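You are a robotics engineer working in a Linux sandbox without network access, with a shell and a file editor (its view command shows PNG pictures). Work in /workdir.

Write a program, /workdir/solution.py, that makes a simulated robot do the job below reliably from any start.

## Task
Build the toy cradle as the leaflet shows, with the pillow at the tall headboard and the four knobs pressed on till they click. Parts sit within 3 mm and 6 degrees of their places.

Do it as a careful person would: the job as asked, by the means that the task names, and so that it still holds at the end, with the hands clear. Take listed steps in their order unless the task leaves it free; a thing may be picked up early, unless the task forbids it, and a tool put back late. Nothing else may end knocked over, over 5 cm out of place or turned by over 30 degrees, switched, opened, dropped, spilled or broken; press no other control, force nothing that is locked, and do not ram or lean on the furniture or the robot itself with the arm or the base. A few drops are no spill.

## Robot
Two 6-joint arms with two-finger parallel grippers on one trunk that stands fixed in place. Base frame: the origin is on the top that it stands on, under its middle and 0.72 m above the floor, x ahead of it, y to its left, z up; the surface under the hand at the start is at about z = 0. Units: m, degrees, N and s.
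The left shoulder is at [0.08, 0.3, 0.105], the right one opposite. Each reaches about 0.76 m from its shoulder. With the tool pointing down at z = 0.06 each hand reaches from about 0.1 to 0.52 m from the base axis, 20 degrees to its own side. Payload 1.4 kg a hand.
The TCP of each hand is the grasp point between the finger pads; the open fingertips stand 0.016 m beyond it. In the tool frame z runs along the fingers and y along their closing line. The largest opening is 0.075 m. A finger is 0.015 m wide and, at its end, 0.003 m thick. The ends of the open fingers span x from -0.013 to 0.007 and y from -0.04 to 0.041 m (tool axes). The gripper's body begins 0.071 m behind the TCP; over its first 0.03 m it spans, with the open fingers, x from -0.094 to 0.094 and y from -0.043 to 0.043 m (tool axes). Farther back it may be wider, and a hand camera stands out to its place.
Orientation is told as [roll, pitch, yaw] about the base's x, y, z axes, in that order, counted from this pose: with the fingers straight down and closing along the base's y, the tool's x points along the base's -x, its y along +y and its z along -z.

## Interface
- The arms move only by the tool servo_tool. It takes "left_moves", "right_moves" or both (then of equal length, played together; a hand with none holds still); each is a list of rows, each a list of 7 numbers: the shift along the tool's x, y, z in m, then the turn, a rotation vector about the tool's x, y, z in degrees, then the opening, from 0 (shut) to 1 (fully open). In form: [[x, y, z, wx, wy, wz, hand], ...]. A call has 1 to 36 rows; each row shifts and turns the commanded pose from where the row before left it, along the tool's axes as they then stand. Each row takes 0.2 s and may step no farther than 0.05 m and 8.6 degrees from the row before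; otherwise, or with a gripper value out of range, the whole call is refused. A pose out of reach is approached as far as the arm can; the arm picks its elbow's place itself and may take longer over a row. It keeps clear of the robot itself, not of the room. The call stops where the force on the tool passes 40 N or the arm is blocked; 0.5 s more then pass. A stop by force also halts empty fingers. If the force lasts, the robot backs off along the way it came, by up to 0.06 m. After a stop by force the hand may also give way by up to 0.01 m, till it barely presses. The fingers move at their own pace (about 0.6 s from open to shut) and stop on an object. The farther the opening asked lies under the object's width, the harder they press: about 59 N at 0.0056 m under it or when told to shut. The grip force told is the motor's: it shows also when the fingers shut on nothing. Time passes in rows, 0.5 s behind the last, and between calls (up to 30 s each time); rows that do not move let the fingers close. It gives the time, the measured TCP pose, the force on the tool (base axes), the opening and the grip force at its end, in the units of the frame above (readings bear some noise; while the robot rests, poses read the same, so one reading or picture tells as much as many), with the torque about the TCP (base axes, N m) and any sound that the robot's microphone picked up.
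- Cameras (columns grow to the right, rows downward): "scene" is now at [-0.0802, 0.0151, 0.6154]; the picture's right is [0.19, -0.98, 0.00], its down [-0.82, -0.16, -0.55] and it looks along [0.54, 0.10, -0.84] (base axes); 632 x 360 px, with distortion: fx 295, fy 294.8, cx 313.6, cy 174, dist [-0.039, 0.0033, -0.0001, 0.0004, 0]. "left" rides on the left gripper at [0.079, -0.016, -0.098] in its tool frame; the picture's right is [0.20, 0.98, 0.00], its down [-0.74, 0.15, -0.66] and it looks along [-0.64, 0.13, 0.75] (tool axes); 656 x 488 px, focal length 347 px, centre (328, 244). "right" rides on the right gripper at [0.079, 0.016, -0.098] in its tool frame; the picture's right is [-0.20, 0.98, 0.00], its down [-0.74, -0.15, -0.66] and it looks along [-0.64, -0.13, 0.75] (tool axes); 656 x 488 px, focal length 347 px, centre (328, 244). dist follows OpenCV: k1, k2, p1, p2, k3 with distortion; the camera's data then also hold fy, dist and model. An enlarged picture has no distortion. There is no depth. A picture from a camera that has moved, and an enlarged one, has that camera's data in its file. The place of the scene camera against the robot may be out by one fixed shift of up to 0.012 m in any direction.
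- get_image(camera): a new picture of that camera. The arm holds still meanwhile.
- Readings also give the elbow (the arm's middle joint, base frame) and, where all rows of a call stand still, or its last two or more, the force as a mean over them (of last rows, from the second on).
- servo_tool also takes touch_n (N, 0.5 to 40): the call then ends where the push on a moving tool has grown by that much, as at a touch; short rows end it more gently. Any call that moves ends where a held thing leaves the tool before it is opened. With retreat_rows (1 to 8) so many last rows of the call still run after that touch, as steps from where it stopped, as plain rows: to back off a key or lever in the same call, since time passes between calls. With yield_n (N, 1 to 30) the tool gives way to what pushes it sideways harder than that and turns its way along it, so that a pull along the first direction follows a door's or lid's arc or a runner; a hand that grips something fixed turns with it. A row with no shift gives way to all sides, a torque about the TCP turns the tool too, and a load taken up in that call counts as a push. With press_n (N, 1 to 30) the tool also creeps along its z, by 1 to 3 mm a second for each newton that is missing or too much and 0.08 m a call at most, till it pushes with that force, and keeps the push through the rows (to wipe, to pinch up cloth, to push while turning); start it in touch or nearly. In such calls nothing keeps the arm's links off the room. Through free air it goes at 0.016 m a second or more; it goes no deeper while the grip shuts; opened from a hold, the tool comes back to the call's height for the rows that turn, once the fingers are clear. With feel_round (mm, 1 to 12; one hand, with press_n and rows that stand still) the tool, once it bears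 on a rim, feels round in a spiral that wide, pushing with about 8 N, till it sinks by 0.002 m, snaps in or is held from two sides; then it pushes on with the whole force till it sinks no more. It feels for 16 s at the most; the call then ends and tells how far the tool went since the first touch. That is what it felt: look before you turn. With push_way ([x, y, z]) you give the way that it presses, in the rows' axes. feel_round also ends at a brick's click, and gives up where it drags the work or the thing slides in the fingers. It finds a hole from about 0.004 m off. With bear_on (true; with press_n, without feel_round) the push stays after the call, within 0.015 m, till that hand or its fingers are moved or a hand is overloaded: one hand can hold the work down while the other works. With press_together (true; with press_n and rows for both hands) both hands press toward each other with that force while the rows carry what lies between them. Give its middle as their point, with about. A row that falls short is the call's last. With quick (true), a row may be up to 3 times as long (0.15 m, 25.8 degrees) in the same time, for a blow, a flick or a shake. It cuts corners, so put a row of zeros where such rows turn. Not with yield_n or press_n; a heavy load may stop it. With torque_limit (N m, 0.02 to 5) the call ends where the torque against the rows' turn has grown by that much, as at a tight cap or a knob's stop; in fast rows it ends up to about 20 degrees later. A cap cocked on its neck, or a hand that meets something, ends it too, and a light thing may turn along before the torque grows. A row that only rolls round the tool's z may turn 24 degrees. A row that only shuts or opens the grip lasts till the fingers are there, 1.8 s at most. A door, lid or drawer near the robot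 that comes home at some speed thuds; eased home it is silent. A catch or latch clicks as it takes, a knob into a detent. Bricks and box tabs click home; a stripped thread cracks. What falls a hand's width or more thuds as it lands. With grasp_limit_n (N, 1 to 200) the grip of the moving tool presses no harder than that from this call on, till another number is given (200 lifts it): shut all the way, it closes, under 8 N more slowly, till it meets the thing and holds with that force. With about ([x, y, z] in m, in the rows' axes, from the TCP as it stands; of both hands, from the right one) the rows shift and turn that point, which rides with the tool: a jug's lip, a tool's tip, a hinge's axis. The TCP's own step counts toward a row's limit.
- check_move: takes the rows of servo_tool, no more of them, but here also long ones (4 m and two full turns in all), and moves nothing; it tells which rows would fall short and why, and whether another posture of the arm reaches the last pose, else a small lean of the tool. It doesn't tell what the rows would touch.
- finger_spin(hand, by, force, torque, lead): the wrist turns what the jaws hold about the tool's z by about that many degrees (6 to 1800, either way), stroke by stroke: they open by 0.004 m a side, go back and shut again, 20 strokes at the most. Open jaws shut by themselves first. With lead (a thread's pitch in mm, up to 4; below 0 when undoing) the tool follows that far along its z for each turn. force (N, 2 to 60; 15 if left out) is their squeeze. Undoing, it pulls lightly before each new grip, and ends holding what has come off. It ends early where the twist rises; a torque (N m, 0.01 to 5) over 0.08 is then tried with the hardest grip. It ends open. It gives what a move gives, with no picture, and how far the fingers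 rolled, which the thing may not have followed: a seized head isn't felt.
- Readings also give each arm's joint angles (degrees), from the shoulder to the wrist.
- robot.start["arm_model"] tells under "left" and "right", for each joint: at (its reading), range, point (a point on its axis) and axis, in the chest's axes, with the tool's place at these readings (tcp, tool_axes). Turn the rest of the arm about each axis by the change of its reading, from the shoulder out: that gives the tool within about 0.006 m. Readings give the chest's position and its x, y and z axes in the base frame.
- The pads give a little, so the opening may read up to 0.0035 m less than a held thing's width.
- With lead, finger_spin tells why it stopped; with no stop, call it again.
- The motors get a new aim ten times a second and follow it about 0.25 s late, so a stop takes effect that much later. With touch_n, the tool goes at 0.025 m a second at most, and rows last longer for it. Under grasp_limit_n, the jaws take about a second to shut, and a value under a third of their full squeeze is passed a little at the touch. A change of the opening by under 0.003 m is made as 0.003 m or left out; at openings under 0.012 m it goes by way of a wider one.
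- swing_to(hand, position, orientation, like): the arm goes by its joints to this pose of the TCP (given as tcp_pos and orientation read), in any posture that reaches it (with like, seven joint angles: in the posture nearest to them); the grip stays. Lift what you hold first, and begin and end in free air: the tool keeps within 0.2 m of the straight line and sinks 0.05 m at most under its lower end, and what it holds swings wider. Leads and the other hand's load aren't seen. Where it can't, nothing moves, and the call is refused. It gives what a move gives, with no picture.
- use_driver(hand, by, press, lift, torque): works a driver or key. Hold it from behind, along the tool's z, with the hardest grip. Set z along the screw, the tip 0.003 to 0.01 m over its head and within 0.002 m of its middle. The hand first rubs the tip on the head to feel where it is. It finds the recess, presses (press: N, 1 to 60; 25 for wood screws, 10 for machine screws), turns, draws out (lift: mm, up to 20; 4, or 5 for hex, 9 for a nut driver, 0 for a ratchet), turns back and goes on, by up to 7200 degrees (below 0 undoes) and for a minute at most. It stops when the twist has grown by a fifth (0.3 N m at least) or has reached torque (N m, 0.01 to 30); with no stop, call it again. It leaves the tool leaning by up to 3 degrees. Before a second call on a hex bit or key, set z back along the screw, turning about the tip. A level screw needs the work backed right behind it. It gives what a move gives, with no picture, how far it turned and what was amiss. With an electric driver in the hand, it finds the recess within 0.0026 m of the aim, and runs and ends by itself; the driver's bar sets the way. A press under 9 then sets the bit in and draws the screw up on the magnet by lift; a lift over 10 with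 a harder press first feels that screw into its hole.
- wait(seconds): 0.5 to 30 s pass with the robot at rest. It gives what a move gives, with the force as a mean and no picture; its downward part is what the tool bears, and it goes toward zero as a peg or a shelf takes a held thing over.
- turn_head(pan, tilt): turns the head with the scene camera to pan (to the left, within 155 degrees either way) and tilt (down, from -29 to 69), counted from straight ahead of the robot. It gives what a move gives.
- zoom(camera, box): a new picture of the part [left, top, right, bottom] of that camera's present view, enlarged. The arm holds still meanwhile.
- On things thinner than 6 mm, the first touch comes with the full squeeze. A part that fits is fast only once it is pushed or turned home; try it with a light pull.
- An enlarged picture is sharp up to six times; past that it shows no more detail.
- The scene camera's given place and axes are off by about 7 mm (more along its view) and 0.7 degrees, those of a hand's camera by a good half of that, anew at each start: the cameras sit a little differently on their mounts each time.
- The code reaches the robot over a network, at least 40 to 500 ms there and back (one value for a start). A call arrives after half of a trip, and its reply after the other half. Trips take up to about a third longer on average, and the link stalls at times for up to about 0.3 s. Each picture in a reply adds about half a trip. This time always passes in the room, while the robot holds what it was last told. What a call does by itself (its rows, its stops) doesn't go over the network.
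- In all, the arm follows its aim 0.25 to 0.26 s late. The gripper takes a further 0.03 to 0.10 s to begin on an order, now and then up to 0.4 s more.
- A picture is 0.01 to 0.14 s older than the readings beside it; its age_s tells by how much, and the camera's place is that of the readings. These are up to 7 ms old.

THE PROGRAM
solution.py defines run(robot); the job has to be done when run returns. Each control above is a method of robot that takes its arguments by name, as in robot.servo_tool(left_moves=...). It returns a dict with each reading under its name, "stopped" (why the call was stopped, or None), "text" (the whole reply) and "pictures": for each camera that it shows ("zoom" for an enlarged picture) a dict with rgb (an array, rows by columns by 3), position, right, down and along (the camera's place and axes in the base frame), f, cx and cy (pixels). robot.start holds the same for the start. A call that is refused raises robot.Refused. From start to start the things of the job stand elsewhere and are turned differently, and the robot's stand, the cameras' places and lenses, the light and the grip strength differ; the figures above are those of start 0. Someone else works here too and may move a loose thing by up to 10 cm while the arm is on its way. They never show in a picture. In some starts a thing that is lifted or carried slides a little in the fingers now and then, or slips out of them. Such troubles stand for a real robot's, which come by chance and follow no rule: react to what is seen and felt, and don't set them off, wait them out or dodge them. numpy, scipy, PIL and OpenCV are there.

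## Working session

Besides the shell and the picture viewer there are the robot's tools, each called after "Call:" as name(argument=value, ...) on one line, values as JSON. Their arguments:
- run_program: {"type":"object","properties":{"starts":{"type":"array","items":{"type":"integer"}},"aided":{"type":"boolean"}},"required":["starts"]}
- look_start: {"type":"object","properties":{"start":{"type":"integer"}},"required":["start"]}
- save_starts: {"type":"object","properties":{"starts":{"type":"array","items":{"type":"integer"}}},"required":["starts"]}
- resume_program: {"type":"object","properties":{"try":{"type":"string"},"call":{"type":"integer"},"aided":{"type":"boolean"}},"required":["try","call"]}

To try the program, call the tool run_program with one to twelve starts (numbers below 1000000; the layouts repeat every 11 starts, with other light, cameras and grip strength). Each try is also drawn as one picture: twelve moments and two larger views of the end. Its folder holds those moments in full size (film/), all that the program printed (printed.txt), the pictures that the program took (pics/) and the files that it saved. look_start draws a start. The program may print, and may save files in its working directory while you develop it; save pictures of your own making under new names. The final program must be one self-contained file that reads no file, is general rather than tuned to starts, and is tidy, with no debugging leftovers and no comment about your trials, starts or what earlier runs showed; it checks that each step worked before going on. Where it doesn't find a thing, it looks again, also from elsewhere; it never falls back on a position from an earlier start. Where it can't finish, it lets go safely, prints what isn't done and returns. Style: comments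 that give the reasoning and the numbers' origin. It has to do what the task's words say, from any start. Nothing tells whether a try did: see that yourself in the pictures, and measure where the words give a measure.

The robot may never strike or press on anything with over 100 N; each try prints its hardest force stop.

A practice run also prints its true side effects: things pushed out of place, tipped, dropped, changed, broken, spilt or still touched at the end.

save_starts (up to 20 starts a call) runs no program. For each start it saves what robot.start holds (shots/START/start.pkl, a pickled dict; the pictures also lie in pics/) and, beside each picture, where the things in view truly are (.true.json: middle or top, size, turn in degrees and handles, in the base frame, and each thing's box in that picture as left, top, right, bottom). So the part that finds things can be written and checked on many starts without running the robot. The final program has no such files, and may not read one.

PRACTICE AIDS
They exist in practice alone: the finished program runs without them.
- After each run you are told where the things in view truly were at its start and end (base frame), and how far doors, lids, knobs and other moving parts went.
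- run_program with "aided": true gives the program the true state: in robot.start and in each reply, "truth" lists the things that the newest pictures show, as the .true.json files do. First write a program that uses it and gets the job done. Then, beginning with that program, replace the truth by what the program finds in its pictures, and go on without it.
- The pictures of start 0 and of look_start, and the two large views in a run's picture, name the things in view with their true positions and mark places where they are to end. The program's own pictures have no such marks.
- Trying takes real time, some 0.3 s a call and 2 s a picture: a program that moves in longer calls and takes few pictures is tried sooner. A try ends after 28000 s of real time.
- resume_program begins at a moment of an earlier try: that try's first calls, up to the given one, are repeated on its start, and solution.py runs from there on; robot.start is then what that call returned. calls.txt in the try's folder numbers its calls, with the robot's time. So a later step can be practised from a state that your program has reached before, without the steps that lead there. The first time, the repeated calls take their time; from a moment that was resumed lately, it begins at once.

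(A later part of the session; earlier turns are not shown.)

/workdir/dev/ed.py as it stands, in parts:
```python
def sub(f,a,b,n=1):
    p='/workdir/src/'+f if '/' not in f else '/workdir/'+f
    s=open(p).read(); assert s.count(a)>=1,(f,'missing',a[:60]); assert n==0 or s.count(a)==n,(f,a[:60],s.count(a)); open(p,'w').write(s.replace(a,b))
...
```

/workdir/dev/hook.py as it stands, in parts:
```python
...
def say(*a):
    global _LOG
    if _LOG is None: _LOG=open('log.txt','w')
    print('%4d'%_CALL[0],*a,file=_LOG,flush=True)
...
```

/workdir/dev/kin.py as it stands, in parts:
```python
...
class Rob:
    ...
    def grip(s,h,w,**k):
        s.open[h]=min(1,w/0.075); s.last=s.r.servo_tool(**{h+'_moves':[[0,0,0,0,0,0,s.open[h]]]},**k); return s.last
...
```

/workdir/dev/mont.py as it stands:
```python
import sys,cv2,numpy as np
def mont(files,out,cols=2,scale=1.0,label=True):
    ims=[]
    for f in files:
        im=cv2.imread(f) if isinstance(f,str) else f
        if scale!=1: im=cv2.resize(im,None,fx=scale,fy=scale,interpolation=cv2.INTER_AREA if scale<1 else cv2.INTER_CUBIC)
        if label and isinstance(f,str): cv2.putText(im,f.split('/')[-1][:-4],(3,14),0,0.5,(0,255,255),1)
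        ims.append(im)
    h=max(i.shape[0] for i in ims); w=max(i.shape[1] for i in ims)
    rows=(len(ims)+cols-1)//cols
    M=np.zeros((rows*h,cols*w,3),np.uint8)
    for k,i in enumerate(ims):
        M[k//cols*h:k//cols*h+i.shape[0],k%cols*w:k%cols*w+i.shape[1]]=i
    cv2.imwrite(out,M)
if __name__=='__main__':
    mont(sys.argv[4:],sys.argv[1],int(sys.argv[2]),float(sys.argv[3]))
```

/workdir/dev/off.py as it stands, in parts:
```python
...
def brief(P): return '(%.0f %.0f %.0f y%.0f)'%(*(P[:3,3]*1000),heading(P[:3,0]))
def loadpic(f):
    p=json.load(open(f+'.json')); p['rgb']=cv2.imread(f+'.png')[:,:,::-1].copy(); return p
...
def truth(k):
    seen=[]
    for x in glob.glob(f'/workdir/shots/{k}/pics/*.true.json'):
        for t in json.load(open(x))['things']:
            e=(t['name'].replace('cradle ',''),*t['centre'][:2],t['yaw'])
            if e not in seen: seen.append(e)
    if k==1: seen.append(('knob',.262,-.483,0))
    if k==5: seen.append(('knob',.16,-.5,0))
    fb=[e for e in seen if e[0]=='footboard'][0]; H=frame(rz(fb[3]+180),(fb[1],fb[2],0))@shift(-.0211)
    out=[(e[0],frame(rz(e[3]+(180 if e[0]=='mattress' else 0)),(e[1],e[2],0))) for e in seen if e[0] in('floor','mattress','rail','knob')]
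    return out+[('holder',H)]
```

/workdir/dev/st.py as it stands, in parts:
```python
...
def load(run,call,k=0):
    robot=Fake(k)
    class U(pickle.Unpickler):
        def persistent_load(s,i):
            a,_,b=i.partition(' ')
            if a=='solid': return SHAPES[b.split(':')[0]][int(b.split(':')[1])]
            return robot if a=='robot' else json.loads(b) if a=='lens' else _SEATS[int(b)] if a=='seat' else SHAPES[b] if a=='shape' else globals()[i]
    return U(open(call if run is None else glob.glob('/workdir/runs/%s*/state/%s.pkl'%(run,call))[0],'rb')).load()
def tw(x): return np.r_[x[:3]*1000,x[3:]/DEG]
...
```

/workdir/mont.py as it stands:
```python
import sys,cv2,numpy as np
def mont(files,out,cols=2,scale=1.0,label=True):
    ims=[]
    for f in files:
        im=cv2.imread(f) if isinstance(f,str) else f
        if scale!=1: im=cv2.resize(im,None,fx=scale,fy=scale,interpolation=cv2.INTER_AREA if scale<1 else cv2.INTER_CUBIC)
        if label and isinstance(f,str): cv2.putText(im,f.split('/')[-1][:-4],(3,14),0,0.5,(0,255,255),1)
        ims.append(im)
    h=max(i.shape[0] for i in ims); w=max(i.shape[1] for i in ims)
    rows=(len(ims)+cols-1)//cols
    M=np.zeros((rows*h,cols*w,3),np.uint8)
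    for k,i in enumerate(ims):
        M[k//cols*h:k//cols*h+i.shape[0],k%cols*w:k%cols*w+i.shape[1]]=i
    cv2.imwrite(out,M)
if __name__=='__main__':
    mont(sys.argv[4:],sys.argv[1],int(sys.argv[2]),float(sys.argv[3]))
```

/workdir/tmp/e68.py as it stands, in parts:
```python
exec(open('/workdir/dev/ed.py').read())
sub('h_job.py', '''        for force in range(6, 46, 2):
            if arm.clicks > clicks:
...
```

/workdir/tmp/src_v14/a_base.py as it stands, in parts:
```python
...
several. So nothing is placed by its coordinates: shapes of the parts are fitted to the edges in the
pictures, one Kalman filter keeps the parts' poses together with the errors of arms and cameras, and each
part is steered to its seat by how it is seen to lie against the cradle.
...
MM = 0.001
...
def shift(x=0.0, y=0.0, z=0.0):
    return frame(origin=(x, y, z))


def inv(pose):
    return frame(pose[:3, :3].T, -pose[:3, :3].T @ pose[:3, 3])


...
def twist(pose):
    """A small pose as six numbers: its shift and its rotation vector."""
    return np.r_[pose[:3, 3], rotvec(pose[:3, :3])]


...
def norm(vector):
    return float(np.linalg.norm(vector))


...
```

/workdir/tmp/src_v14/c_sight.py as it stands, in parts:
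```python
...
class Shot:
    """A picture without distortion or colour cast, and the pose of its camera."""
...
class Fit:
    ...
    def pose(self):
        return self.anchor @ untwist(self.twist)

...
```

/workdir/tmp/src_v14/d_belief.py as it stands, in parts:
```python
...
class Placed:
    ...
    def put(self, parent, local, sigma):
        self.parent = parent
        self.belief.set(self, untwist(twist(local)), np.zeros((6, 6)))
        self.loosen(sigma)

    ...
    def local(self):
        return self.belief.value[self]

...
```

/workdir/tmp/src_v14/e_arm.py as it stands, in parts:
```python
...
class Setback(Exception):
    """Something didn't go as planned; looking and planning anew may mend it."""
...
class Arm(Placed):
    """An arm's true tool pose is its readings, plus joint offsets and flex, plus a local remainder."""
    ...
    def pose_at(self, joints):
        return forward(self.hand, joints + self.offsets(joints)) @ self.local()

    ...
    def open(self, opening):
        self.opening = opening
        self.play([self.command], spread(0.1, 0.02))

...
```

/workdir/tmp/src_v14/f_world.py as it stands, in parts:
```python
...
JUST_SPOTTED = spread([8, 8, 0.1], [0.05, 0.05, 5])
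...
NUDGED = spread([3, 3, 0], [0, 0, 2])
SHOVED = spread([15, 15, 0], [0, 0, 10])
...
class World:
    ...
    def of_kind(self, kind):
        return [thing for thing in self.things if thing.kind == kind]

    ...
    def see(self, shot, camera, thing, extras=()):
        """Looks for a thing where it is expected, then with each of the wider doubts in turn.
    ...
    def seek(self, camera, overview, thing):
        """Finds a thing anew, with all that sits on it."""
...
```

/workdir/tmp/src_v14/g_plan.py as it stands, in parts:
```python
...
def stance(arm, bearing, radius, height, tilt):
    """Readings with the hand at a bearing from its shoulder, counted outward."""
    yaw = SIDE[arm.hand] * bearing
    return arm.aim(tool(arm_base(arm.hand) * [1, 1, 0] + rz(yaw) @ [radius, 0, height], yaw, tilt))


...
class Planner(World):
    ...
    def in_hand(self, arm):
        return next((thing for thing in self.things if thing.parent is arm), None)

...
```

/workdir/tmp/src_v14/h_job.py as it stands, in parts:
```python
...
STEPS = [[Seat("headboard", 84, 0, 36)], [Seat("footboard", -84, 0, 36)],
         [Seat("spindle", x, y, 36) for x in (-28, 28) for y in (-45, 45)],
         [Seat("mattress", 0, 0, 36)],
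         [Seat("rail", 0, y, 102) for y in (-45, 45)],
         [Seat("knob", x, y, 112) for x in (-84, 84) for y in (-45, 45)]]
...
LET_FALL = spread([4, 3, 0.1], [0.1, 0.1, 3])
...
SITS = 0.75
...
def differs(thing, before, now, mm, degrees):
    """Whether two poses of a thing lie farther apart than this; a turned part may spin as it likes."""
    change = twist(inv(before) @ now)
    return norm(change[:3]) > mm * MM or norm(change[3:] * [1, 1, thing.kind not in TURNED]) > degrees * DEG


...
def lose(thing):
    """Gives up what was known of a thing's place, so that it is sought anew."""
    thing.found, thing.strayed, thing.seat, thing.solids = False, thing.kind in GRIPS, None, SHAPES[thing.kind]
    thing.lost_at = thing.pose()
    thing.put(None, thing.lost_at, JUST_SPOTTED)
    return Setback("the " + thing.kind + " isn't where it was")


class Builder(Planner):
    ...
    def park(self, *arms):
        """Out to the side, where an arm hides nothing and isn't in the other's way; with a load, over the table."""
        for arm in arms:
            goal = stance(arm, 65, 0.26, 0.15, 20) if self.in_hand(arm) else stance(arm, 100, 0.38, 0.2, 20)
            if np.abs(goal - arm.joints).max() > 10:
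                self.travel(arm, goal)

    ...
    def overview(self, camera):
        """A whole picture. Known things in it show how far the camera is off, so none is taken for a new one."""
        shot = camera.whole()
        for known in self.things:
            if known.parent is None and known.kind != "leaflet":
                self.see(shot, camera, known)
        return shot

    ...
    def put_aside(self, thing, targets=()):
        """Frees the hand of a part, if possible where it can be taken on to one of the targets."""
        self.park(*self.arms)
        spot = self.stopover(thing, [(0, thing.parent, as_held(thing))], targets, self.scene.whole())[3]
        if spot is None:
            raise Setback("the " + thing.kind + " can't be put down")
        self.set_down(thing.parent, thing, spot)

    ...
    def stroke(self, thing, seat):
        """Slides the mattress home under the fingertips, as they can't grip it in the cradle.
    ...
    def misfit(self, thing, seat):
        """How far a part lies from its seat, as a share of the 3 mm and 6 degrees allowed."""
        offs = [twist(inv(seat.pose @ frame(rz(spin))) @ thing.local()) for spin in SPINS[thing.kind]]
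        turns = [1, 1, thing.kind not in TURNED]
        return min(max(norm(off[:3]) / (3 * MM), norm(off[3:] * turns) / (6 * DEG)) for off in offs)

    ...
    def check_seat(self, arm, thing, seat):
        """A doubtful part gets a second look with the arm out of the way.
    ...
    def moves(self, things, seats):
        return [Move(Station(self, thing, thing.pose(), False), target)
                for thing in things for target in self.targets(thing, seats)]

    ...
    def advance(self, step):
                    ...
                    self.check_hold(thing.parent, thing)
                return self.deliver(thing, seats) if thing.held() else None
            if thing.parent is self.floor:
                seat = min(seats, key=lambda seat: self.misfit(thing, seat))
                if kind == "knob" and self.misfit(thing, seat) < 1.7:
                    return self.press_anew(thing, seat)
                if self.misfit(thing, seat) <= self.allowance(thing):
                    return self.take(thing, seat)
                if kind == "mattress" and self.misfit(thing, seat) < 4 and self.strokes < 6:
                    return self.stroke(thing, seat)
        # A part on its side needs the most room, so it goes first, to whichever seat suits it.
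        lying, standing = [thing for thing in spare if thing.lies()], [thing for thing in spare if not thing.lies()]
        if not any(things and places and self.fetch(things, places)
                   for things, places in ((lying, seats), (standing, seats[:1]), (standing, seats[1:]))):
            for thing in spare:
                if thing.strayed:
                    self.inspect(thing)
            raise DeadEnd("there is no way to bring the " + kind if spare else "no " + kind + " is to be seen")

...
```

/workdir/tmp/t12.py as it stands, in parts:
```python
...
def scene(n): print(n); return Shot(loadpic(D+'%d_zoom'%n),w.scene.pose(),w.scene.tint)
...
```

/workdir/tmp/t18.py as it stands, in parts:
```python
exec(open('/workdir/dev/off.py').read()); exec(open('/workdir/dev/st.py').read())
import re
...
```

```bash
cd /workdir; cat > tmp/t19.py <<'EOF'
exec(open('/workdir/dev/off.py').read()); exec(open('/workdir/dev/st.py').read())
w=load('061',302,0)
P='/workdir/runs/060_start76/pics/%d_zoom'
order=iter([381,382,383,384,385,386,387,388,389,390,390,390,390])
class R:
    def zoom(s,camera,box): return {'pictures':{'zoom':loadpic(P%next(order))}}
w.scene.robot=R()
for arm in w.arms: arm.joints=arm.command=stance(arm,100,0.38,0.2,20)
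m=w.of_kind('mattress')[0]
s=Shot(loadpic(P%355),w.scene.pose(),w.scene.tint)
print('floor',w.see(s,w.scene,w.floor,(NUDGED,SHOVED)),brief(w.floor.pose()))
m.put(None,shift(z=.1)@w.floor.pose()@STEPS[3][0].pose,JUST_SPOTTED); lose(m)
print('haunts',m.haunts)
print('found',w.seek(w.scene,w.overview(w.scene),m),'parent',m.parent)
print('off seat',tw(twist(inv(w.floor.pose()@STEPS[3][0].pose)@m.pose())))
print('move cost',[mv.cost for mv in w.moves([m],STEPS[3])])
EOF
python3 tmp/t19.py; grep -n "" runs/061_start76/calls.txt | sed -n 326,334p
```

```text
floor 0.6976744186046512 (197 84 -0 y168)
haunts []
found True parent None
off seat [-0.75  1.51 -5.07 -0.2  -0.52 -0.53]
move cost [inf]
326:326 806.2 s servo_tool
327:327 811.5 s servo_tool
328:328 811.6 s get_image
329:329 811.9 s zoom
330:330 817.1 s servo_tool
331:331 817.2 s zoom
332:332 817.5 s get_image
333:333 818.0 s get_image
334:334 818.3 s zoom
```

```bash
cd /workdir; cat > tmp/e69.py <<'EOF'
exec(open('/workdir/dev/ed.py').read())
sub('h_job.py', '''                if kind == "mattress" and self.misfit(thing, seat) < 4 and self.strokes < 6:
                    return self.stroke(thing, seat)
''', '''                if kind == "mattress" and self.misfit(thing, seat) < 4 and self.strokes < 6:
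                    return self.stroke(thing, seat)
            elif kind == "mattress" and not differs(thing, self.floor.pose() @ seats[0].pose, thing.pose(), 15, 20):
                # It has slipped out over the cradle and fallen in, so it is treated like one that was let go there.
                thing.put(self.floor, seats[0].pose, LET_FALL)
                return self.check_seat(self.arms[0], thing, seats[0])
''')
EOF
python3 tmp/e69.py
cat > dev/x_drop.py <<'EOF'
# dev only: lets the mattress drop once, when it has come within some mm of its seat; stops when the rails begin
import json as _j
_NEAR=[_j.load(open('/workdir/dev/drop.json'))*MM]; _W=[None]
class _Done(Exception): pass
_adv0=Builder.advance
def _adv(w,step):
    _W[0]=w
    if STEPS.index(step)>=4: raise _Done('reached the rails')
    return _adv0(w,step)
Builder.advance=_adv
_play0=Arm.play
def _play(a,commands,*p,**k):
    w=_W[0]; thing=w and w.in_hand(a)
    if _NEAR[0] and thing and thing.kind=='mattress':
        fine=[c for s,e in zip([a.command]+commands,commands) for c in np.linspace(s,e,2+int(np.abs(e-s).max()/.5))[1:]]
        for i,c in enumerate(fine):
            if norm((a.pose_at(c)@thing.local())[:2,3]-w.floor.pose()[:2,3])<_NEAR[0]:
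                _NEAR[0]=0
                _play0(a,fine[i%6:i+1:6]+[c],*p,**k); say('NOTE drop',tw(twist(inv(w.floor.pose())@thing.pose())))
                a.opening=min(0.075,thing.grip.width+8*MM); _play0(a,[a.command]*4); a.opening=0.0; _play0(a,[a.command]*12)
                raise Setback('the held thing left the tool')
    return _play0(a,commands,*p,**k)
Arm.play=_play
EOF
echo 8 > dev/drop.json; echo "061_start76 302" > dev/resume.txt; python3 build.py dev dev/x_drop.py
```

```text
2390 lines
```

Call:
resume_program(try="061_start76", call=302)

```text
start 76: the program ran to its end; ended at 987 s after 96 calls; force stops 0; side effects: none; picture: runs/062_start76/film.png
truly, at the start (base frame, m): cradle floor middle [0.201, 0.088, 0.018], turned -14.0 degrees; footboard middle [0.246, 0.376, 0.053], turned -68.0 degrees; spindle middle [0.237, 0.318, 0.048], turned -68.0 degrees; spindle middle [0.293, 0.341, 0.048], turned -68.0 degrees; spindle middle [0.255, 0.275, 0.048], turned -68.0 degrees; spindle middle [0.31, 0.298, 0.048], turned -68.0 degrees; cradle mattress middle [0.426, -0.136, 0.013], turned 94.0 degrees; cradle rail middle [0.228, -0.149, 0.005], turned -16.0 degrees; cradle rail middle [0.216, -0.061, 0.005], turned -16.0 degrees; cradle knob middle [0.421, 0.003, 0.012], turned -118.0 degrees; cradle knob middle [0.234, -0.219, 0.012], turned 11.0 degrees; cradle knob middle [0.458, -0.276, 0.012], turned -149.0 degrees; cradle knob middle [0.302, -0.326, 0.012], turned -142.0 degrees; peg holder middle [0.254, 0.356, 0.008], turned -68.0 degrees; soother middle [0.388, 0.49, 0.015], turned -90.0 degrees; parts holder middle [0.388, 0.555, 0.006], turned -90.0 degrees
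truly, at the end (base frame, m): cradle floor middle [0.201, 0.088, 0.018], turned -13.0 degrees; headboard middle [0.119, 0.108, 0.074], turned 167.0 degrees; footboard middle [0.283, 0.069, 0.073], turned 167.0 degrees; spindle middle [0.164, 0.05, 0.068], turned -89.0 degrees; spindle middle [0.239, 0.125, 0.068], turned -118.0 degrees; spindle middle [0.218, 0.038, 0.068], turned -89.0 degrees; spindle middle [0.184, 0.138, 0.068], turned -118.0 degrees; cradle mattress middle [0.2, 0.088, 0.049], turned -17.0 degrees; cradle rail middle [0.228, -0.149, 0.005], turned -16.0 degrees; cradle rail middle [0.216, -0.061, 0.005], turned -16.0 degrees; cradle knob middle [0.421, 0.003, 0.012], turned -118.0 degrees; cradle knob middle [0.234, -0.219, 0.012], turned 11.0 degrees; cradle knob middle [0.458, -0.276, 0.012], turned -149.0 degrees; cradle knob middle [0.302, -0.326, 0.012], turned -142.0 degrees; right doll leg middle [0.22, 0.555, 0.016], turned -90.0 degrees; left doll leg middle [0.296, 0.555, 0.016], turned -90.0 degrees
CRASH _Done('reached the rails')
```

```bash
cd /workdir; grep -vE "settle err|press \[" runs/062_start76/log.txt | sed -n 18,90p | cut -c1-170
```

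```text
 334       #9 scene sees floor n=127 sup 0.84 fill 0.75 sur 0.5 [-0.02 -0.04  0.01  0.    0.    0.03]
 334       #10 scene sees holder n=41 sup 1.00 fill 0.96 sur 0.1 [ 0.01 -0.09 -0.    0.   -0.   -0.13]
 334       #11 scene sees rail n=28 sup 0.75 fill 1.00 sur 0.2 [-0.02  0.01  0.   -0.   -0.    0.  ]
 334       #12 scene sees rail n=29 sup 0.76 fill 1.00 sur 0.2 [-0.03 -0.01 -0.    0.   -0.    0.  ]
 334       #13 scene sees knob n=5 sup 0.00 fill 1.00 sur 0.0 [0. 0. 0. 0. 0. 0.]
 334       see -> None knob
 334       #14 scene sees knob n=6 sup 0.00 fill 1.00 sur 0.0 [0. 0. 0. 0. 0. 0.]
 334       see -> None knob
 334       #15 scene sees knob n=7 sup 0.00 fill 1.00 sur 0.0 [0. 0. 0. 0. 0. 0.]
 334       see -> None knob
 334       #16 scene sees knob n=2 sup 0.00 fill 1.00 sur 0.0 [0. 0. 0. 0. 0. 0.]
 334       see -> None knob
 334 guess [('0.54', '(292.0 657.0 0.0 yaw 90.0 lean 0.0)'), ('0.49', '(289.0 627.0 0.0 yaw 90.0 lean 0.0)'), ('0.49', '(328.0 696.0 0.0 yaw 180.0 lean 0.0)'), ('0.46', '
 334 guess [('0.73', '(217.0 72.0 0.0 yaw 168.0 lean 0.0)'), ('0.71', '(187.0 78.0 0.0 yaw -12.0 lean 0.0)'), ('0.62', '(244.0 57.0 0.0 yaw 156.0 lean 0.0)'), ('0.59', '(
 334 guess [('0.75', '(226.0 72.0 0.0 yaw 162.0 lean 0.0)'), ('0.68', '(196.0 81.0 0.0 yaw -12.0 lean 0.0)'), ('0.61', '(256.0 63.0 0.0 yaw 156.0 lean 0.0)'), ('0.57', '(
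 335       #17 scene sees mattress n=187 sup 0.45 fill 0.85 sur 2.2 [-17.06   4.04  -0.03  -0.    -0.01  -4.46]
 335       #18 scene sees mattress n=129 sup 0.50 fill 0.89 sur 1.8 [13.42 -3.81 -0.01 -0.01 -0.   -4.5 ]
 335       #19 scene sees mattress n=134 sup 0.39 fill 0.87 sur 2.2 [-15.03   2.61  -5.66  12.67  -5.64  -2.15]
 335       #20 scene sees mattress n=0 sup 0.00 fill 0.93 sur 3.3 [ 22.89  -0.16 -15.56  -9.36   0.43  -4.55]
 336       #21 scene sees mattress n=142 sup 0.65 fill 0.77 sur 0.4 [ 0.83  0.01 -0.01 -0.01  0.   -4.51]
 336       #22 scene sees mattress n=150 sup 0.74 fill 0.84 sur 1.8 [-2.95  0.2  -0.12 -0.01 -0.09 -4.41]
 336       #23 scene sees mattress n=131 sup 0.43 fill 0.78 sur 3.6 [ 18.07  -4.79  10.5  -20.62  13.7    2.69]
 336       #24 scene sees mattress n=127 sup 0.93 fill 0.86 sur 0.7 [-4.21 -0.55 -3.5  -0.02 -0.79 -4.23]
 337       #25 scene sees mattress n=194 sup 0.44 fill 0.85 sur 1.7 [13.13 -2.34 -0.03  0.   -0.01  7.48]
 337       #26 scene sees mattress n=147 sup 0.54 fill 0.89 sur 1.8 [-12.94   2.33  -0.02  -0.    -0.     7.5 ]
 337       #27 scene sees mattress n=174 sup 0.40 fill 0.86 sur 2.2 [10.4  -1.35  2.59 12.93  8.34  4.15]
 337       #28 scene sees mattress n=98 sup 0.87 fill 0.93 sur 2.0 [-11.44   5.03  -8.57  -0.73   2.88   8.41]
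 338       #29 scene sees mattress n=280 sup 0.08 fill 0.83 sur 1.2 [-7.91  6.    0.   -0.   -0.   -8.12]
 338       #30 scene sees mattress n=321 sup 0.11 fill 0.66 sur 1.7 [  5.27 -15.95  -0.    -0.     0.     7.59]
 338       #31 scene sees mattress n=296 sup 0.17 fill 0.86 sur 2.8 [-6.99 31.38  1.44 -0.1   3.3   7.48]
 338       #32 scene sees mattress n=327 sup 0.15 fill 0.65 sur 2.3 [  7.3  -31.48   1.79  -1.5   -2.94   8.07]
 339       #33 scene sees mattress n=265 sup 0.27 fill 0.52 sur 1.6 [  8.01 -11.77   0.01   0.01   0.     2.8 ]
 339       #34 scene sees mattress n=277 sup 0.08 fill 0.20 sur 2.3 [-18.1    0.64  -0.02   0.    -0.02  -4.09]
 339       #35 scene sees mattress n=280 sup 0.26 fill 0.56 sur 2.5 [  3.2  -15.54  -4.2   13.46 -10.94  15.14]
 339       #36 scene sees mattress n=296 sup 0.17 fill 0.20 sur 1.5 [-12.31   1.89   4.83   4.6   -1.46  -4.86]
 340       #37 scene sees mattress n=265 sup 0.23 fill 0.66 sur 1.7 [  3.95 -14.53   0.01   0.     0.     2.03]
 340       #38 scene sees mattress n=282 sup 0.06 fill 0.31 sur 2.1 [-7.   15.49  0.02 -0.    0.01 -0.39]
 340       #39 scene sees mattress n=279 sup 0.27 fill 0.69 sur 3.4 [ -2.55 -15.69   2.06  19.41 -12.28  18.47]
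 340       #40 scene sees mattress n=225 sup 0.15 fill 0.57 sur 3.0 [ 12.83  25.46 -12.34  -4.33 -17.64 -15.26]
 341       #41 scene sees mattress n=97 sup 0.64 fill 0.86 sur 2.2 [ 14.1    8.23  -7.09 -18.24 -16.24   8.95]
 341       #42 scene sees mattress n=129 sup 0.41 fill 0.83 sur 1.8 [ -9.5  -15.    -8.88 -10.25  12.19  12.98]
 341       #43 scene sees mattress n=111 sup 0.25 fill 0.86 sur 1.9 [ -7.97   1.79 -15.16  11.44 -21.17  -7.55]
 341       #44 scene sees mattress n=57 sup 0.33 fill 0.98 sur 2.8 [ -3.19  -9.6   23.14 -20.48  42.73   9.5 ]
 341       #45 scene sees mattress n=83 sup 0.22 fill 0.87 sur 4.0 [ 10.42 -28.59 -29.72 -25.12 -50.82  41.74]
 341       #46 scene sees mattress n=125 sup 0.26 fill 0.98 sur 2.4 [  7.91  15.66  11.34 -18.38   2.18   4.9 ]
 341       #47 scene sees mattress n=81 sup 0.49 fill 1.00 sur 2.5 [  3.97  -5.74  19.5   20.64 -10.19   8.63]
 341       #48 scene sees mattress n=178 sup 0.01 fill 0.70 sur 5.8 [-60.38  20.3   18.38  26.83  34.61  32.87]
 341       #49 scene sees mattress n=74 sup 0.47 fill 0.99 sur 2.2 [ -4.71  15.52 -12.21  21.16  12.95  -8.89]
 341       #50 scene sees mattress n=141 sup 0.07 fill 0.57 sur 4.9 [ 19.67 -57.77 -15.78   8.4   -9.85  69.11]
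 341       #51 scene sees mattress n=100 sup 0.14 fill 0.53 sur 4.9 [ 10.71  14.75 -31.72  -1.34 -37.33 -72.23]
 341       #52 scene sees mattress n=96 sup 0.35 fill 0.90 sur 1.9 [ -1.42 -16.01 -12.2  -19.43 -14.52  -4.45]
 341       #53 scene sees mattress n=139 sup 0.37 fill 0.70 sur 2.6 [-3.18  2.13 26.1  29.9  25.87 -3.44]
 341       #54 scene sees mattress n=55 sup 0.95 fill 1.00 sur 2.9 [ 34.32   1.15   1.23  -2.64  -8.58 -13.99]
 341       #55 scene sees mattress n=84 sup 0.51 fill 0.95 sur 3.1 [ 10.59 -18.13 -22.81  13.08 -36.88  -8.67]
 341       #56 scene sees mattress n=139 sup 0.06 fill 0.80 sur 4.3 [-35.37 -24.35  -3.54   0.6   27.32 -18.91]
 341       #57 scene sees mattress n=142 sup 0.17 fill 0.75 sur 4.1 [-10.19 -36.85  14.07 -40.3  -23.62  30.01]
 341       #58 scene sees mattress n=93 sup 0.12 fill 0.79 sur 3.0 [ 11.63  11.64  11.69 -34.98  20.87 -18.19]
 341       #59 scene sees mattress n=68 sup 0.35 fill 0.88 sur 3.1 [-20.14  28.    11.59  31.66   8.6    6.47]
 341       #60 scene sees mattress n=80 sup 0.59 fill 1.00 sur 3.7 [  8.84  14.48 -37.41  -5.91 -61.09  -5.91]
 341       #61 scene sees mattress n=163 sup 0.19 fill 0.74 sur 2.2 [ 20.15   6.3    8.23 -16.33   1.35 -16.37]
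 341       #62 scene sees mattress n=104 sup 0.17 fill 0.85 sur 3.1 [ -3.    16.27  -8.16  27.99 -33.54 -27.51]
 341       #63 scene sees mattress n=80 sup 0.45 fill 0.93 sur 1.8 [ -1.51   0.    10.35 -10.85  29.33   0.19]
 341       #64 scene sees mattress n=39 sup 0.49 fill 0.97 sur 2.3 [-12.95  -6.47  -3.66   6.39  29.55   9.7 ]
 341       #65 scene sees mattress n=51 sup 0.43 fill 0.97 sur 4.2 [13.    7.01 13.77 66.64 12.85 -5.69]
 341       #66 scene sees mattress n=100 sup 0.19 fill 0.79 sur 2.9 [  4.6   -0.78 -11.42  10.28 -29.33 -31.74]
 341       #67 scene sees mattress n=89 sup 0.48 fill 0.97 sur 2.7 [-21.11 -11.74  23.72  16.79  30.47  -0.69]
 341       #68 scene sees mattress n=95 sup 0.39 fill 0.94 sur 4.6 [-26.7   -0.21   4.53 -28.28  22.85 -59.6 ]
 341       #69 scene sees mattress n=106 sup 0.47 fill 0.96 sur 2.8 [-31.81  -6.21   0.9  -11.86   3.1   -8.76]
 341       #70 scene sees mattress n=70 sup 0.67 fill 0.98 sur 2.5 [ -5.55 -29.53   5.03 -35.33   1.1    6.34]
 341       #71 scene sees mattress n=55 sup 0.36 fill 0.93 sur 1.5 [ -9.59   3.6   13.34  -9.25  20.35 -12.07]
 341       #72 scene sees mattress n=40 sup 0.80 fill 0.99 sur 4.0 [-10.54 -29.04   9.52  36.95  -0.37  55.91]
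 341       #73 scene sees mattress n=101 sup 0.07 fill 0.75 sur 3.2 [  7.15  -3.37 -28.6   -9.86 -39.89  30.95]
 341       #74 scene sees mattress n=85 sup 0.19 fill 0.95 sur 3.6 [  2.34 -14.08  -6.76  29.35 -25.34 -19.96]
```

```bash
cd /workdir; cat > dl <<'EOF'
#!/bin/bash
# dl RUN: the decisions of a try, without single fits
grep -E "NOTE|PICK|FIT|SETDOWN|SITS|misfit|!!|seek |stopover|thud|END" runs/$1*/log.txt | grep -v "^ *File" | cut -c1-170
EOF
chmod +x dl; ./dl 062; grep -n -A12 "seek mattress" runs/062_start76/log.txt | cut -c1-150 | head -30
```

```text
 304 stopover 5.403451502103254
 304 PICK mattress right cost 1.2 tilt 20 at [0. 0. 7.] (428.3 -132.6 -0.0 yaw -84.2 lean 0.0)
 326 FIT mattress [ 0.  0. 36.]
 328 NOTE drop [  3.19   7.21 195.85 -12.75   0.44   0.22]
 330 !! fit_in Setback the held thing left the tool 
 343 seek mattress True (191.2 77.7 32.5 yaw 163.8 lean 0.8)
 346   misfit 2.66 mattress [ 3.77  7.05 -0.08 -0.02 -0.36 -4.35]
 346 !! check_seat Setback the mattress doesn't sit right 
 348   misfit 2.66 mattress [ 3.77  7.05 -0.08 -0.02 -0.36 -4.35]
 348   misfit 2.66 mattress [ 3.77  7.05 -0.08 -0.02 -0.36 -4.35]
 348   misfit 2.66 mattress [ 3.77  7.05 -0.08 -0.02 -0.36 -4.35]
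 348 FIT stroke
 371   misfit 1.07 mattress [ 1.65  2.76 -0.09 -0.04 -0.35 -4.11]
 371 !! check_seat Setback the mattress doesn't sit right 
 373   misfit 1.07 mattress [ 1.65  2.76 -0.09 -0.04 -0.35 -4.11]
 373   misfit 1.07 mattress [ 1.65  2.76 -0.09 -0.04 -0.35 -4.11]
 373   misfit 1.07 mattress [ 1.65  2.76 -0.09 -0.04 -0.35 -4.11]
 373 FIT stroke
 398   misfit 0.65 mattress [ 0.63  0.49 -0.07 -0.01 -0.3  -3.87]
 398 SITS mattress floor (194.5 83.9 -0.0 yaw 167.8 lean 0.0)  | 
 398 !! advance _Done reached the rails Traceback (most recent call last):
 398 END clock 986.9 cpu 35
242: 343 seek mattress True (191.2 77.7 32.5 yaw 163.8 lean 0.8)
243- 344       #221 left sees floor n=0 sup 0.00 fill 0.00 sur 0.0 [0. 0. 0. 0. 0. 0.]
244- 344       see -> None floor
245- 344       #222 left sees mattress n=0 sup 0.00 fill 0.00 sur 0.0 [0. 0. 0. 0. 0. 0.]
246- 344       see -> None mattress
247- 345       #223 scene sees floor n=256 sup 0.91 fill 0.94 sur 1.1 [ 0.12  0.07  0.01 -0.    0.01  0.03]
248- 345       #224 scene sees mattress n=104 sup 0.80 fill 0.85 sur 3.3 [ 3.77  7.08 -0.05 -0.01 -0.15 -4.4 ]
249- 346       #225 scene sees floor n=258 sup 0.91 fill 0.96 sur 0.8 [0.07 0.01 0.02 0.   0.01 0.01]
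250- 346       #226 scene sees mattress n=103 sup 0.83 fill 0.85 sur 1.8 [ 0.01 -0.01 -0.07 -0.01 -0.25  0.02]
251- 346   misfit 2.66 mattress [ 3.77  7.05 -0.08 -0.02 -0.36 -4.35]
252- 346 !! check_seat Setback the mattress doesn't sit right 
253- 348   misfit 2.66 mattress [ 3.77  7.05 -0.08 -0.02 -0.36 -4.35]
254- 348   misfit 2.66 mattress [ 3.77  7.05 -0.08 -0.02 -0.36 -4.35]
```

```bash
cd /workdir; echo 25 > dev/drop.json
```

```text
(no output)
```

Call:
resume_program(try="061_start76", call=302)

```text
start 76: the program ran to its end; ended at 1001 s after 102 calls; force stops 0; side effects: none; picture: runs/063_start76/film.png
truly, at the start (base frame, m): cradle floor middle [0.201, 0.088, 0.018], turned -14.0 degrees; footboard middle [0.246, 0.376, 0.053], turned -68.0 degrees; spindle middle [0.237, 0.318, 0.048], turned -68.0 degrees; spindle middle [0.293, 0.341, 0.048], turned -68.0 degrees; spindle middle [0.255, 0.275, 0.048], turned -68.0 degrees; spindle middle [0.31, 0.298, 0.048], turned -68.0 degrees; cradle mattress middle [0.426, -0.136, 0.013], turned 94.0 degrees; cradle rail middle [0.228, -0.149, 0.005], turned -16.0 degrees; cradle rail middle [0.216, -0.061, 0.005], turned -16.0 degrees; cradle knob middle [0.421, 0.003, 0.012], turned -118.0 degrees; cradle knob middle [0.234, -0.219, 0.012], turned 11.0 degrees; cradle knob middle [0.458, -0.276, 0.012], turned -149.0 degrees; cradle knob middle [0.302, -0.326, 0.012], turned -142.0 degrees; peg holder middle [0.254, 0.356, 0.008], turned -68.0 degrees; soother middle [0.388, 0.49, 0.015], turned -90.0 degrees; parts holder middle [0.388, 0.555, 0.006], turned -90.0 degrees
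truly, at the end (base frame, m): cradle floor middle [0.201, 0.088, 0.018], turned -13.0 degrees; headboard middle [0.119, 0.107, 0.074], turned 167.0 degrees; footboard middle [0.283, 0.069, 0.073], turned 167.0 degrees; spindle middle [0.163, 0.051, 0.068], turned -88.0 degrees; spindle middle [0.239, 0.127, 0.068], turned -119.0 degrees; spindle middle [0.218, 0.038, 0.068], turned -89.0 degrees; spindle middle [0.184, 0.138, 0.068], turned -118.0 degrees; cradle mattress middle [0.206, 0.096, 0.046], turned -12.0 degrees; cradle rail middle [0.228, -0.149, 0.005], turned -16.0 degrees; cradle rail middle [0.216, -0.061, 0.005], turned -16.0 degrees; cradle knob middle [0.421, 0.003, 0.012], turned -118.0 degrees; cradle knob middle [0.234, -0.219, 0.012], turned 11.0 degrees; cradle knob middle [0.458, -0.276, 0.012], turned -149.0 degrees; cradle knob middle [0.302, -0.326, 0.012], turned -142.0 degrees; right doll leg middle [0.22, 0.555, 0.016], turned -90.0 degrees; left doll leg middle [0.296, 0.555, 0.016], turned -90.0 degrees
Not done: mattress not fitted, rail not fitted, rail not fitted, knob not fitted, knob not fitted, knob not fitted, knob not fitted; there is no way to bring the mattress
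```

```bash
cd /workdir; ./dl 063; echo 55 > dev/drop.json
```

```text
 304 stopover 5.403451502103254
 304 PICK mattress right cost 1.2 tilt 20 at [0. 0. 7.] (428.3 -132.6 -0.0 yaw -84.2 lean 0.0)
 324 FIT mattress [ 0.  0. 36.]
 326 NOTE drop [-13.35  16.92 185.42  -6.46  -1.23   7.31]
 328 !! fit_in Setback the held thing left the tool 
 341 seek mattress True (197.4 107.7 48.3 yaw -14.1 lean 165.8)
 342 stopover inf
 342 stopover inf
 353 seek mattress True (223.4 85.9 58.3 yaw 169.5 lean 171.6)
 355 !! advance DeadEnd there is no way to bring the mattress 
 358 stopover inf
 358 stopover inf
 369 seek mattress False (0.0 0.0 0.0 yaw 0.0 lean 0.0)
 369 !! advance DeadEnd there is no way to bring the mattress 
 382 seek mattress True (235.1 86.2 36.0 yaw -11.7 lean 0.0)
 383 stopover inf
 394 seek mattress False (0.0 0.0 0.0 yaw 0.0 lean 0.0)
 394 !! advance DeadEnd there is no way to bring the mattress 
 399   misfit 0.04 headboard [  -0.02    0.     -0.1    -0.31   -0.17 -179.86]
 400   misfit 0.15 footboard [ -0.29  -0.23  -0.24   0.21  -0.01 179.96]
 401   misfit 0.32 spindle [ -0.    -0.53   0.23   0.15  -2.98 179.95]
 402   misfit 0.04 spindle [ 0.1   0.03 -0.05  0.02 -0.01  0.  ]
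 403   misfit 0.13 spindle [  -0.22    0.34   -0.02   -0.04   -0.08 -179.95]
 404   misfit 0.03 spindle [ 0.01  0.1  -0.04  0.04 -0.13  0.02]
 404 NOTE audit ['mattress not fitted', 'rail not fitted', 'rail not fitted', 'knob not fitted', 'knob not fitted', 'knob not fitted', 'knob not fitted']
 404 END clock 999.4 cpu 130
```

Call:
resume_program(try="061_start76", call=302)

```text
start 76: the program ran to its end; ended at 989 s after 104 calls; force stops 0; side effects: none; picture: runs/064_start76/film.png
truly, at the start (base frame, m): cradle floor middle [0.201, 0.088, 0.018], turned -14.0 degrees; footboard middle [0.246, 0.376, 0.053], turned -68.0 degrees; spindle middle [0.237, 0.318, 0.048], turned -68.0 degrees; spindle middle [0.293, 0.341, 0.048], turned -68.0 degrees; spindle middle [0.255, 0.275, 0.048], turned -68.0 degrees; spindle middle [0.31, 0.298, 0.048], turned -68.0 degrees; cradle mattress middle [0.426, -0.136, 0.013], turned 94.0 degrees; cradle rail middle [0.228, -0.149, 0.005], turned -16.0 degrees; cradle rail middle [0.216, -0.061, 0.005], turned -16.0 degrees; cradle knob middle [0.421, 0.003, 0.012], turned -118.0 degrees; cradle knob middle [0.234, -0.219, 0.012], turned 11.0 degrees; cradle knob middle [0.458, -0.276, 0.012], turned -149.0 degrees; cradle knob middle [0.302, -0.326, 0.012], turned -142.0 degrees; peg holder middle [0.254, 0.356, 0.008], turned -68.0 degrees; soother middle [0.388, 0.49, 0.015], turned -90.0 degrees; parts holder middle [0.388, 0.555, 0.006], turned -90.0 degrees
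truly, at the end (base frame, m): cradle floor middle [0.201, 0.088, 0.018], turned -13.0 degrees; headboard middle [0.119, 0.107, 0.074], turned 167.0 degrees; footboard middle [0.284, 0.069, 0.073], turned 167.0 degrees; spindle middle [0.163, 0.051, 0.068], turned -89.0 degrees; spindle middle [0.239, 0.125, 0.068], turned -118.0 degrees; spindle middle [0.217, 0.034, 0.068], turned -88.0 degrees; spindle middle [0.184, 0.138, 0.068], turned -118.0 degrees; cradle mattress middle [0.213, 0.073, 0.082], turned -22.0 degrees; cradle rail middle [0.228, -0.149, 0.005], turned -16.0 degrees; cradle rail middle [0.216, -0.061, 0.005], turned -16.0 degrees; cradle knob middle [0.421, 0.003, 0.012], turned -118.0 degrees; cradle knob middle [0.234, -0.219, 0.012], turned 11.0 degrees; cradle knob middle [0.458, -0.276, 0.012], turned -149.0 degrees; cradle knob middle [0.302, -0.326, 0.012], turned -142.0 degrees; right doll leg middle [0.22, 0.555, 0.016], turned -90.0 degrees; left doll leg middle [0.296, 0.555, 0.016], turned -90.0 degrees
Not done: mattress not fitted, rail not fitted, rail not fitted, knob not fitted, knob not fitted, knob not fitted, knob not fitted, spindle seems out of place; there is no way to bring the mattress
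```

```bash
cd /workdir; ./dl 064
```

```text
 304 stopover 5.403451502103254
 304 PICK mattress right cost 1.2 tilt 20 at [0. 0. 7.] (428.3 -132.6 -0.0 yaw -84.2 lean 0.0)
 325 FIT mattress [ 0.  0. 36.]
 327 NOTE drop [-41.34  32.01 169.08  -1.76  -3.8   19.09]
 329 !! fit_in Setback the held thing left the tool 
 342 seek mattress True (226.1 78.8 45.8 yaw 160.5 lean 25.0)
 343 stopover inf
 354 seek mattress True (249.4 29.9 62.4 yaw 148.3 lean 170.9)
 356 !! advance DeadEnd there is no way to bring the mattress 
 359 stopover inf
 359 stopover inf
 370 seek mattress False (0.0 0.0 0.0 yaw 0.0 lean 0.0)
 370 !! advance DeadEnd there is no way to bring the mattress 
 383 seek mattress True (227.1 78.4 46.4 yaw 159.3 lean 28.4)
 384 stopover inf
 395 seek mattress True (216.8 76.2 78.6 yaw 159.8 lean 27.7)
 397 !! advance DeadEnd there is no way to bring the mattress 
 401   misfit 0.05 headboard [   0.07   -0.08   -0.12   -0.29   -0.2  -179.82]
 402   misfit 0.27 footboard [  -0.29   -0.41   -0.16    2.53   -0.04 -179.82]
 403   misfit 0.05 spindle [  -0.14    0.01    0.02    0.02   -0.14 -180.  ]
 404   misfit 0.08 spindle [ 0.02 -0.25  0.04 -0.17  0.09 -0.01]
 405   misfit 0.04 spindle [ -0.09   0.09  -0.01   0.03   0.2  179.96]
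 406 NOTE audit ['mattress not fitted', 'rail not fitted', 'rail not fitted', 'knob not fitted', 'knob not fitted', 'knob not fitted', 'knob not fitted', 'spindle seems o
 406 END clock 987.2 cpu 117
```

```bash
cd /workdir; for r in 063 064; do ls runs/${r}_start76/pics | grep png | tail -45 | tr '\n' ' '; echo; done; grep -nE "zoom|get_image" runs/063_start76/calls.txt | tail -50 | head -3
```

```text
400_zoom.png 401_zoom.png 402_zoom.png 403_zoom.png 404_zoom.png 406_zoom.png 409_zoom.png 411_left.png 412_zoom.png 414_zoom.png 415_zoom.png 416_zoom.png 417_zoom.png 418_zoom.png 419_zoom.png 420_zoom.png 421_zoom.png 425_zoom.png 426_zoom.png 427_zoom.png 428_zoom.png 429_zoom.png 430_zoom.png 431_zoom.png 432_zoom.png 433_zoom.png 434_zoom.png 435_zoom.png 438_left.png 439_zoom.png 440_zoom.png 441_zoom.png 442_zoom.png 443_zoom.png 444_zoom.png 445_zoom.png 446_zoom.png 447_zoom.png 451_zoom.png 452_zoom.png 453_zoom.png 454_zoom.png 455_zoom.png 456_zoom.png 457_zoom.png 
402_zoom.png 403_zoom.png 404_zoom.png 405_zoom.png 407_zoom.png 410_zoom.png 412_left.png 413_zoom.png 414_zoom.png 416_zoom.png 417_zoom.png 418_zoom.png 419_zoom.png 420_zoom.png 421_zoom.png 422_zoom.png 426_zoom.png 427_zoom.png 428_zoom.png 429_zoom.png 430_zoom.png 431_zoom.png 432_zoom.png 433_zoom.png 434_zoom.png 435_zoom.png 436_zoom.png 439_left.png 440_zoom.png 441_zoom.png 442_zoom.png 443_zoom.png 444_zoom.png 445_zoom.png 446_zoom.png 447_zoom.png 448_zoom.png 450_zoom.png 453_zoom.png 454_zoom.png 455_zoom.png 456_zoom.png 457_zoom.png 458_zoom.png 459_zoom.png 
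344:344 864.4 s get_image
345:345 867.9 s zoom
346:346 868.6 s zoom
```

```bash
cd /workdir; python3 mont.py tmp/m1.png 2 0.9 runs/063_start76/pics/451_zoom.png runs/063_start76/pics/411_left.png runs/064_start76/pics/453_zoom.png runs/064_start76/pics/412_left.png
```

```text
(no output)
```

View /workdir/tmp/m1.png

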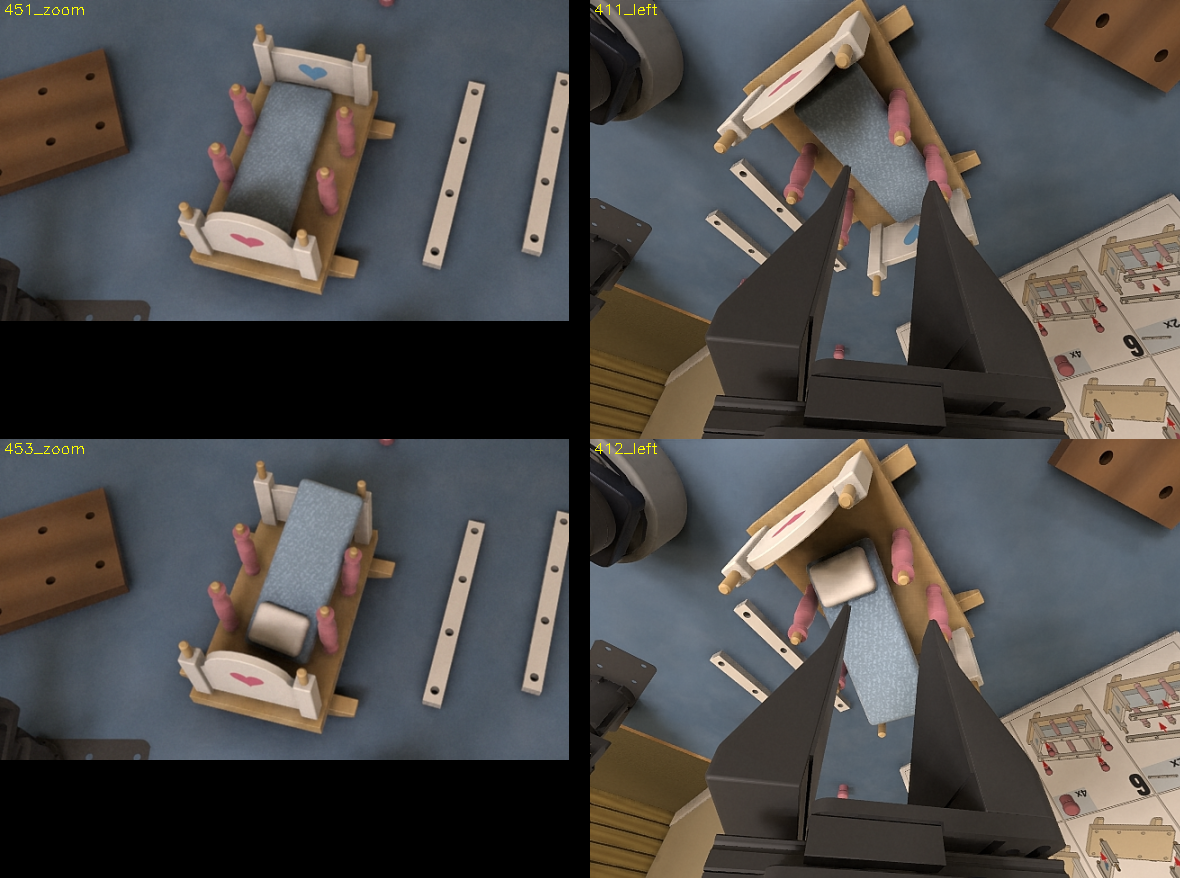

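```bash
cd /workdir; cat > tmp/e70.py <<'EOF'
exec(open('/workdir/dev/ed.py').read())
sub('h_job.py', '''                thing.put(self.floor, seats[0].pose, LET_FALL)
                return self.check_seat(self.arms[0], thing, seats[0])
''', '''                self.park(*self.arms)
                thing.put(self.floor, seats[0].pose, LET_FALL)
                return self.check_seat(self.arms[0], thing, seats[0])
''')
EOF
python3 tmp/e70.py; rm -f dev/resume.txt; python3 build.py; cp solution.py tmp/solution_v15.py; rm -rf tmp/src_v15; cp -r src tmp/src_v15; md5sum solution.py; awk 'length>120' solution.py | wc -l; python3 -c "import ast;ast.parse(open('solution.py').read())"; diff tmp/solution_v14.py solution.py; sed -n 1,24p solution.py; grep -nEi "#.*(trial|earlier|\brun\b|\bruns\b|\bstarts?\b|debug|todo)" solution.py
```

```text
2240 lines
a56e0db50dab59a63550e7862338b647  solution.py
0
2137a2138,2142
>             elif kind == "mattress" and not differs(thing, self.floor.pose() @ seats[0].pose, thing.pose(), 15, 20):
>                 # It has slipped out over the cradle and fallen in, so it is treated like one that was let go there.
>                 self.park(*self.arms)
>                 thing.put(self.floor, seats[0].pose, LET_FALL)
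>                 return self.check_seat(self.arms[0], thing, seats[0])
"""Builds the toy cradle in the leaflet's order: boards, spindles, mattress, rails, knobs.

The pegs have about a millimetre of play, while the arms' readings and the cameras' places are off by
several. So nothing is placed by its coordinates: shapes of the parts are fitted to the edges in the
pictures, one Kalman filter keeps the parts' poses together with the errors of arms and cameras, and each
part is steered to its seat by how it is seen to lie against the cradle.

Every grip and every seat is checked. A setback lifts the hands clear, and the next move is planned from
what is then seen, so a part that has slipped or been moved is simply found and fetched again.

Lengths are in metres and angles in degrees unless said otherwise; rotation vectors are in radians.
"""

import contextlib
import itertools
import math

import cv2
import numpy as np
from scipy.spatial import ConvexHull
from scipy.spatial.transform import Rotation

MM = 0.001
DEG = math.pi / 180
106:# Lengths, the forearm's built-in bend and the joint ranges are those of robot.start["arm_model"].
257:# on in the finished cradle, and its x runs along the cradle, toward the headboard.
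```

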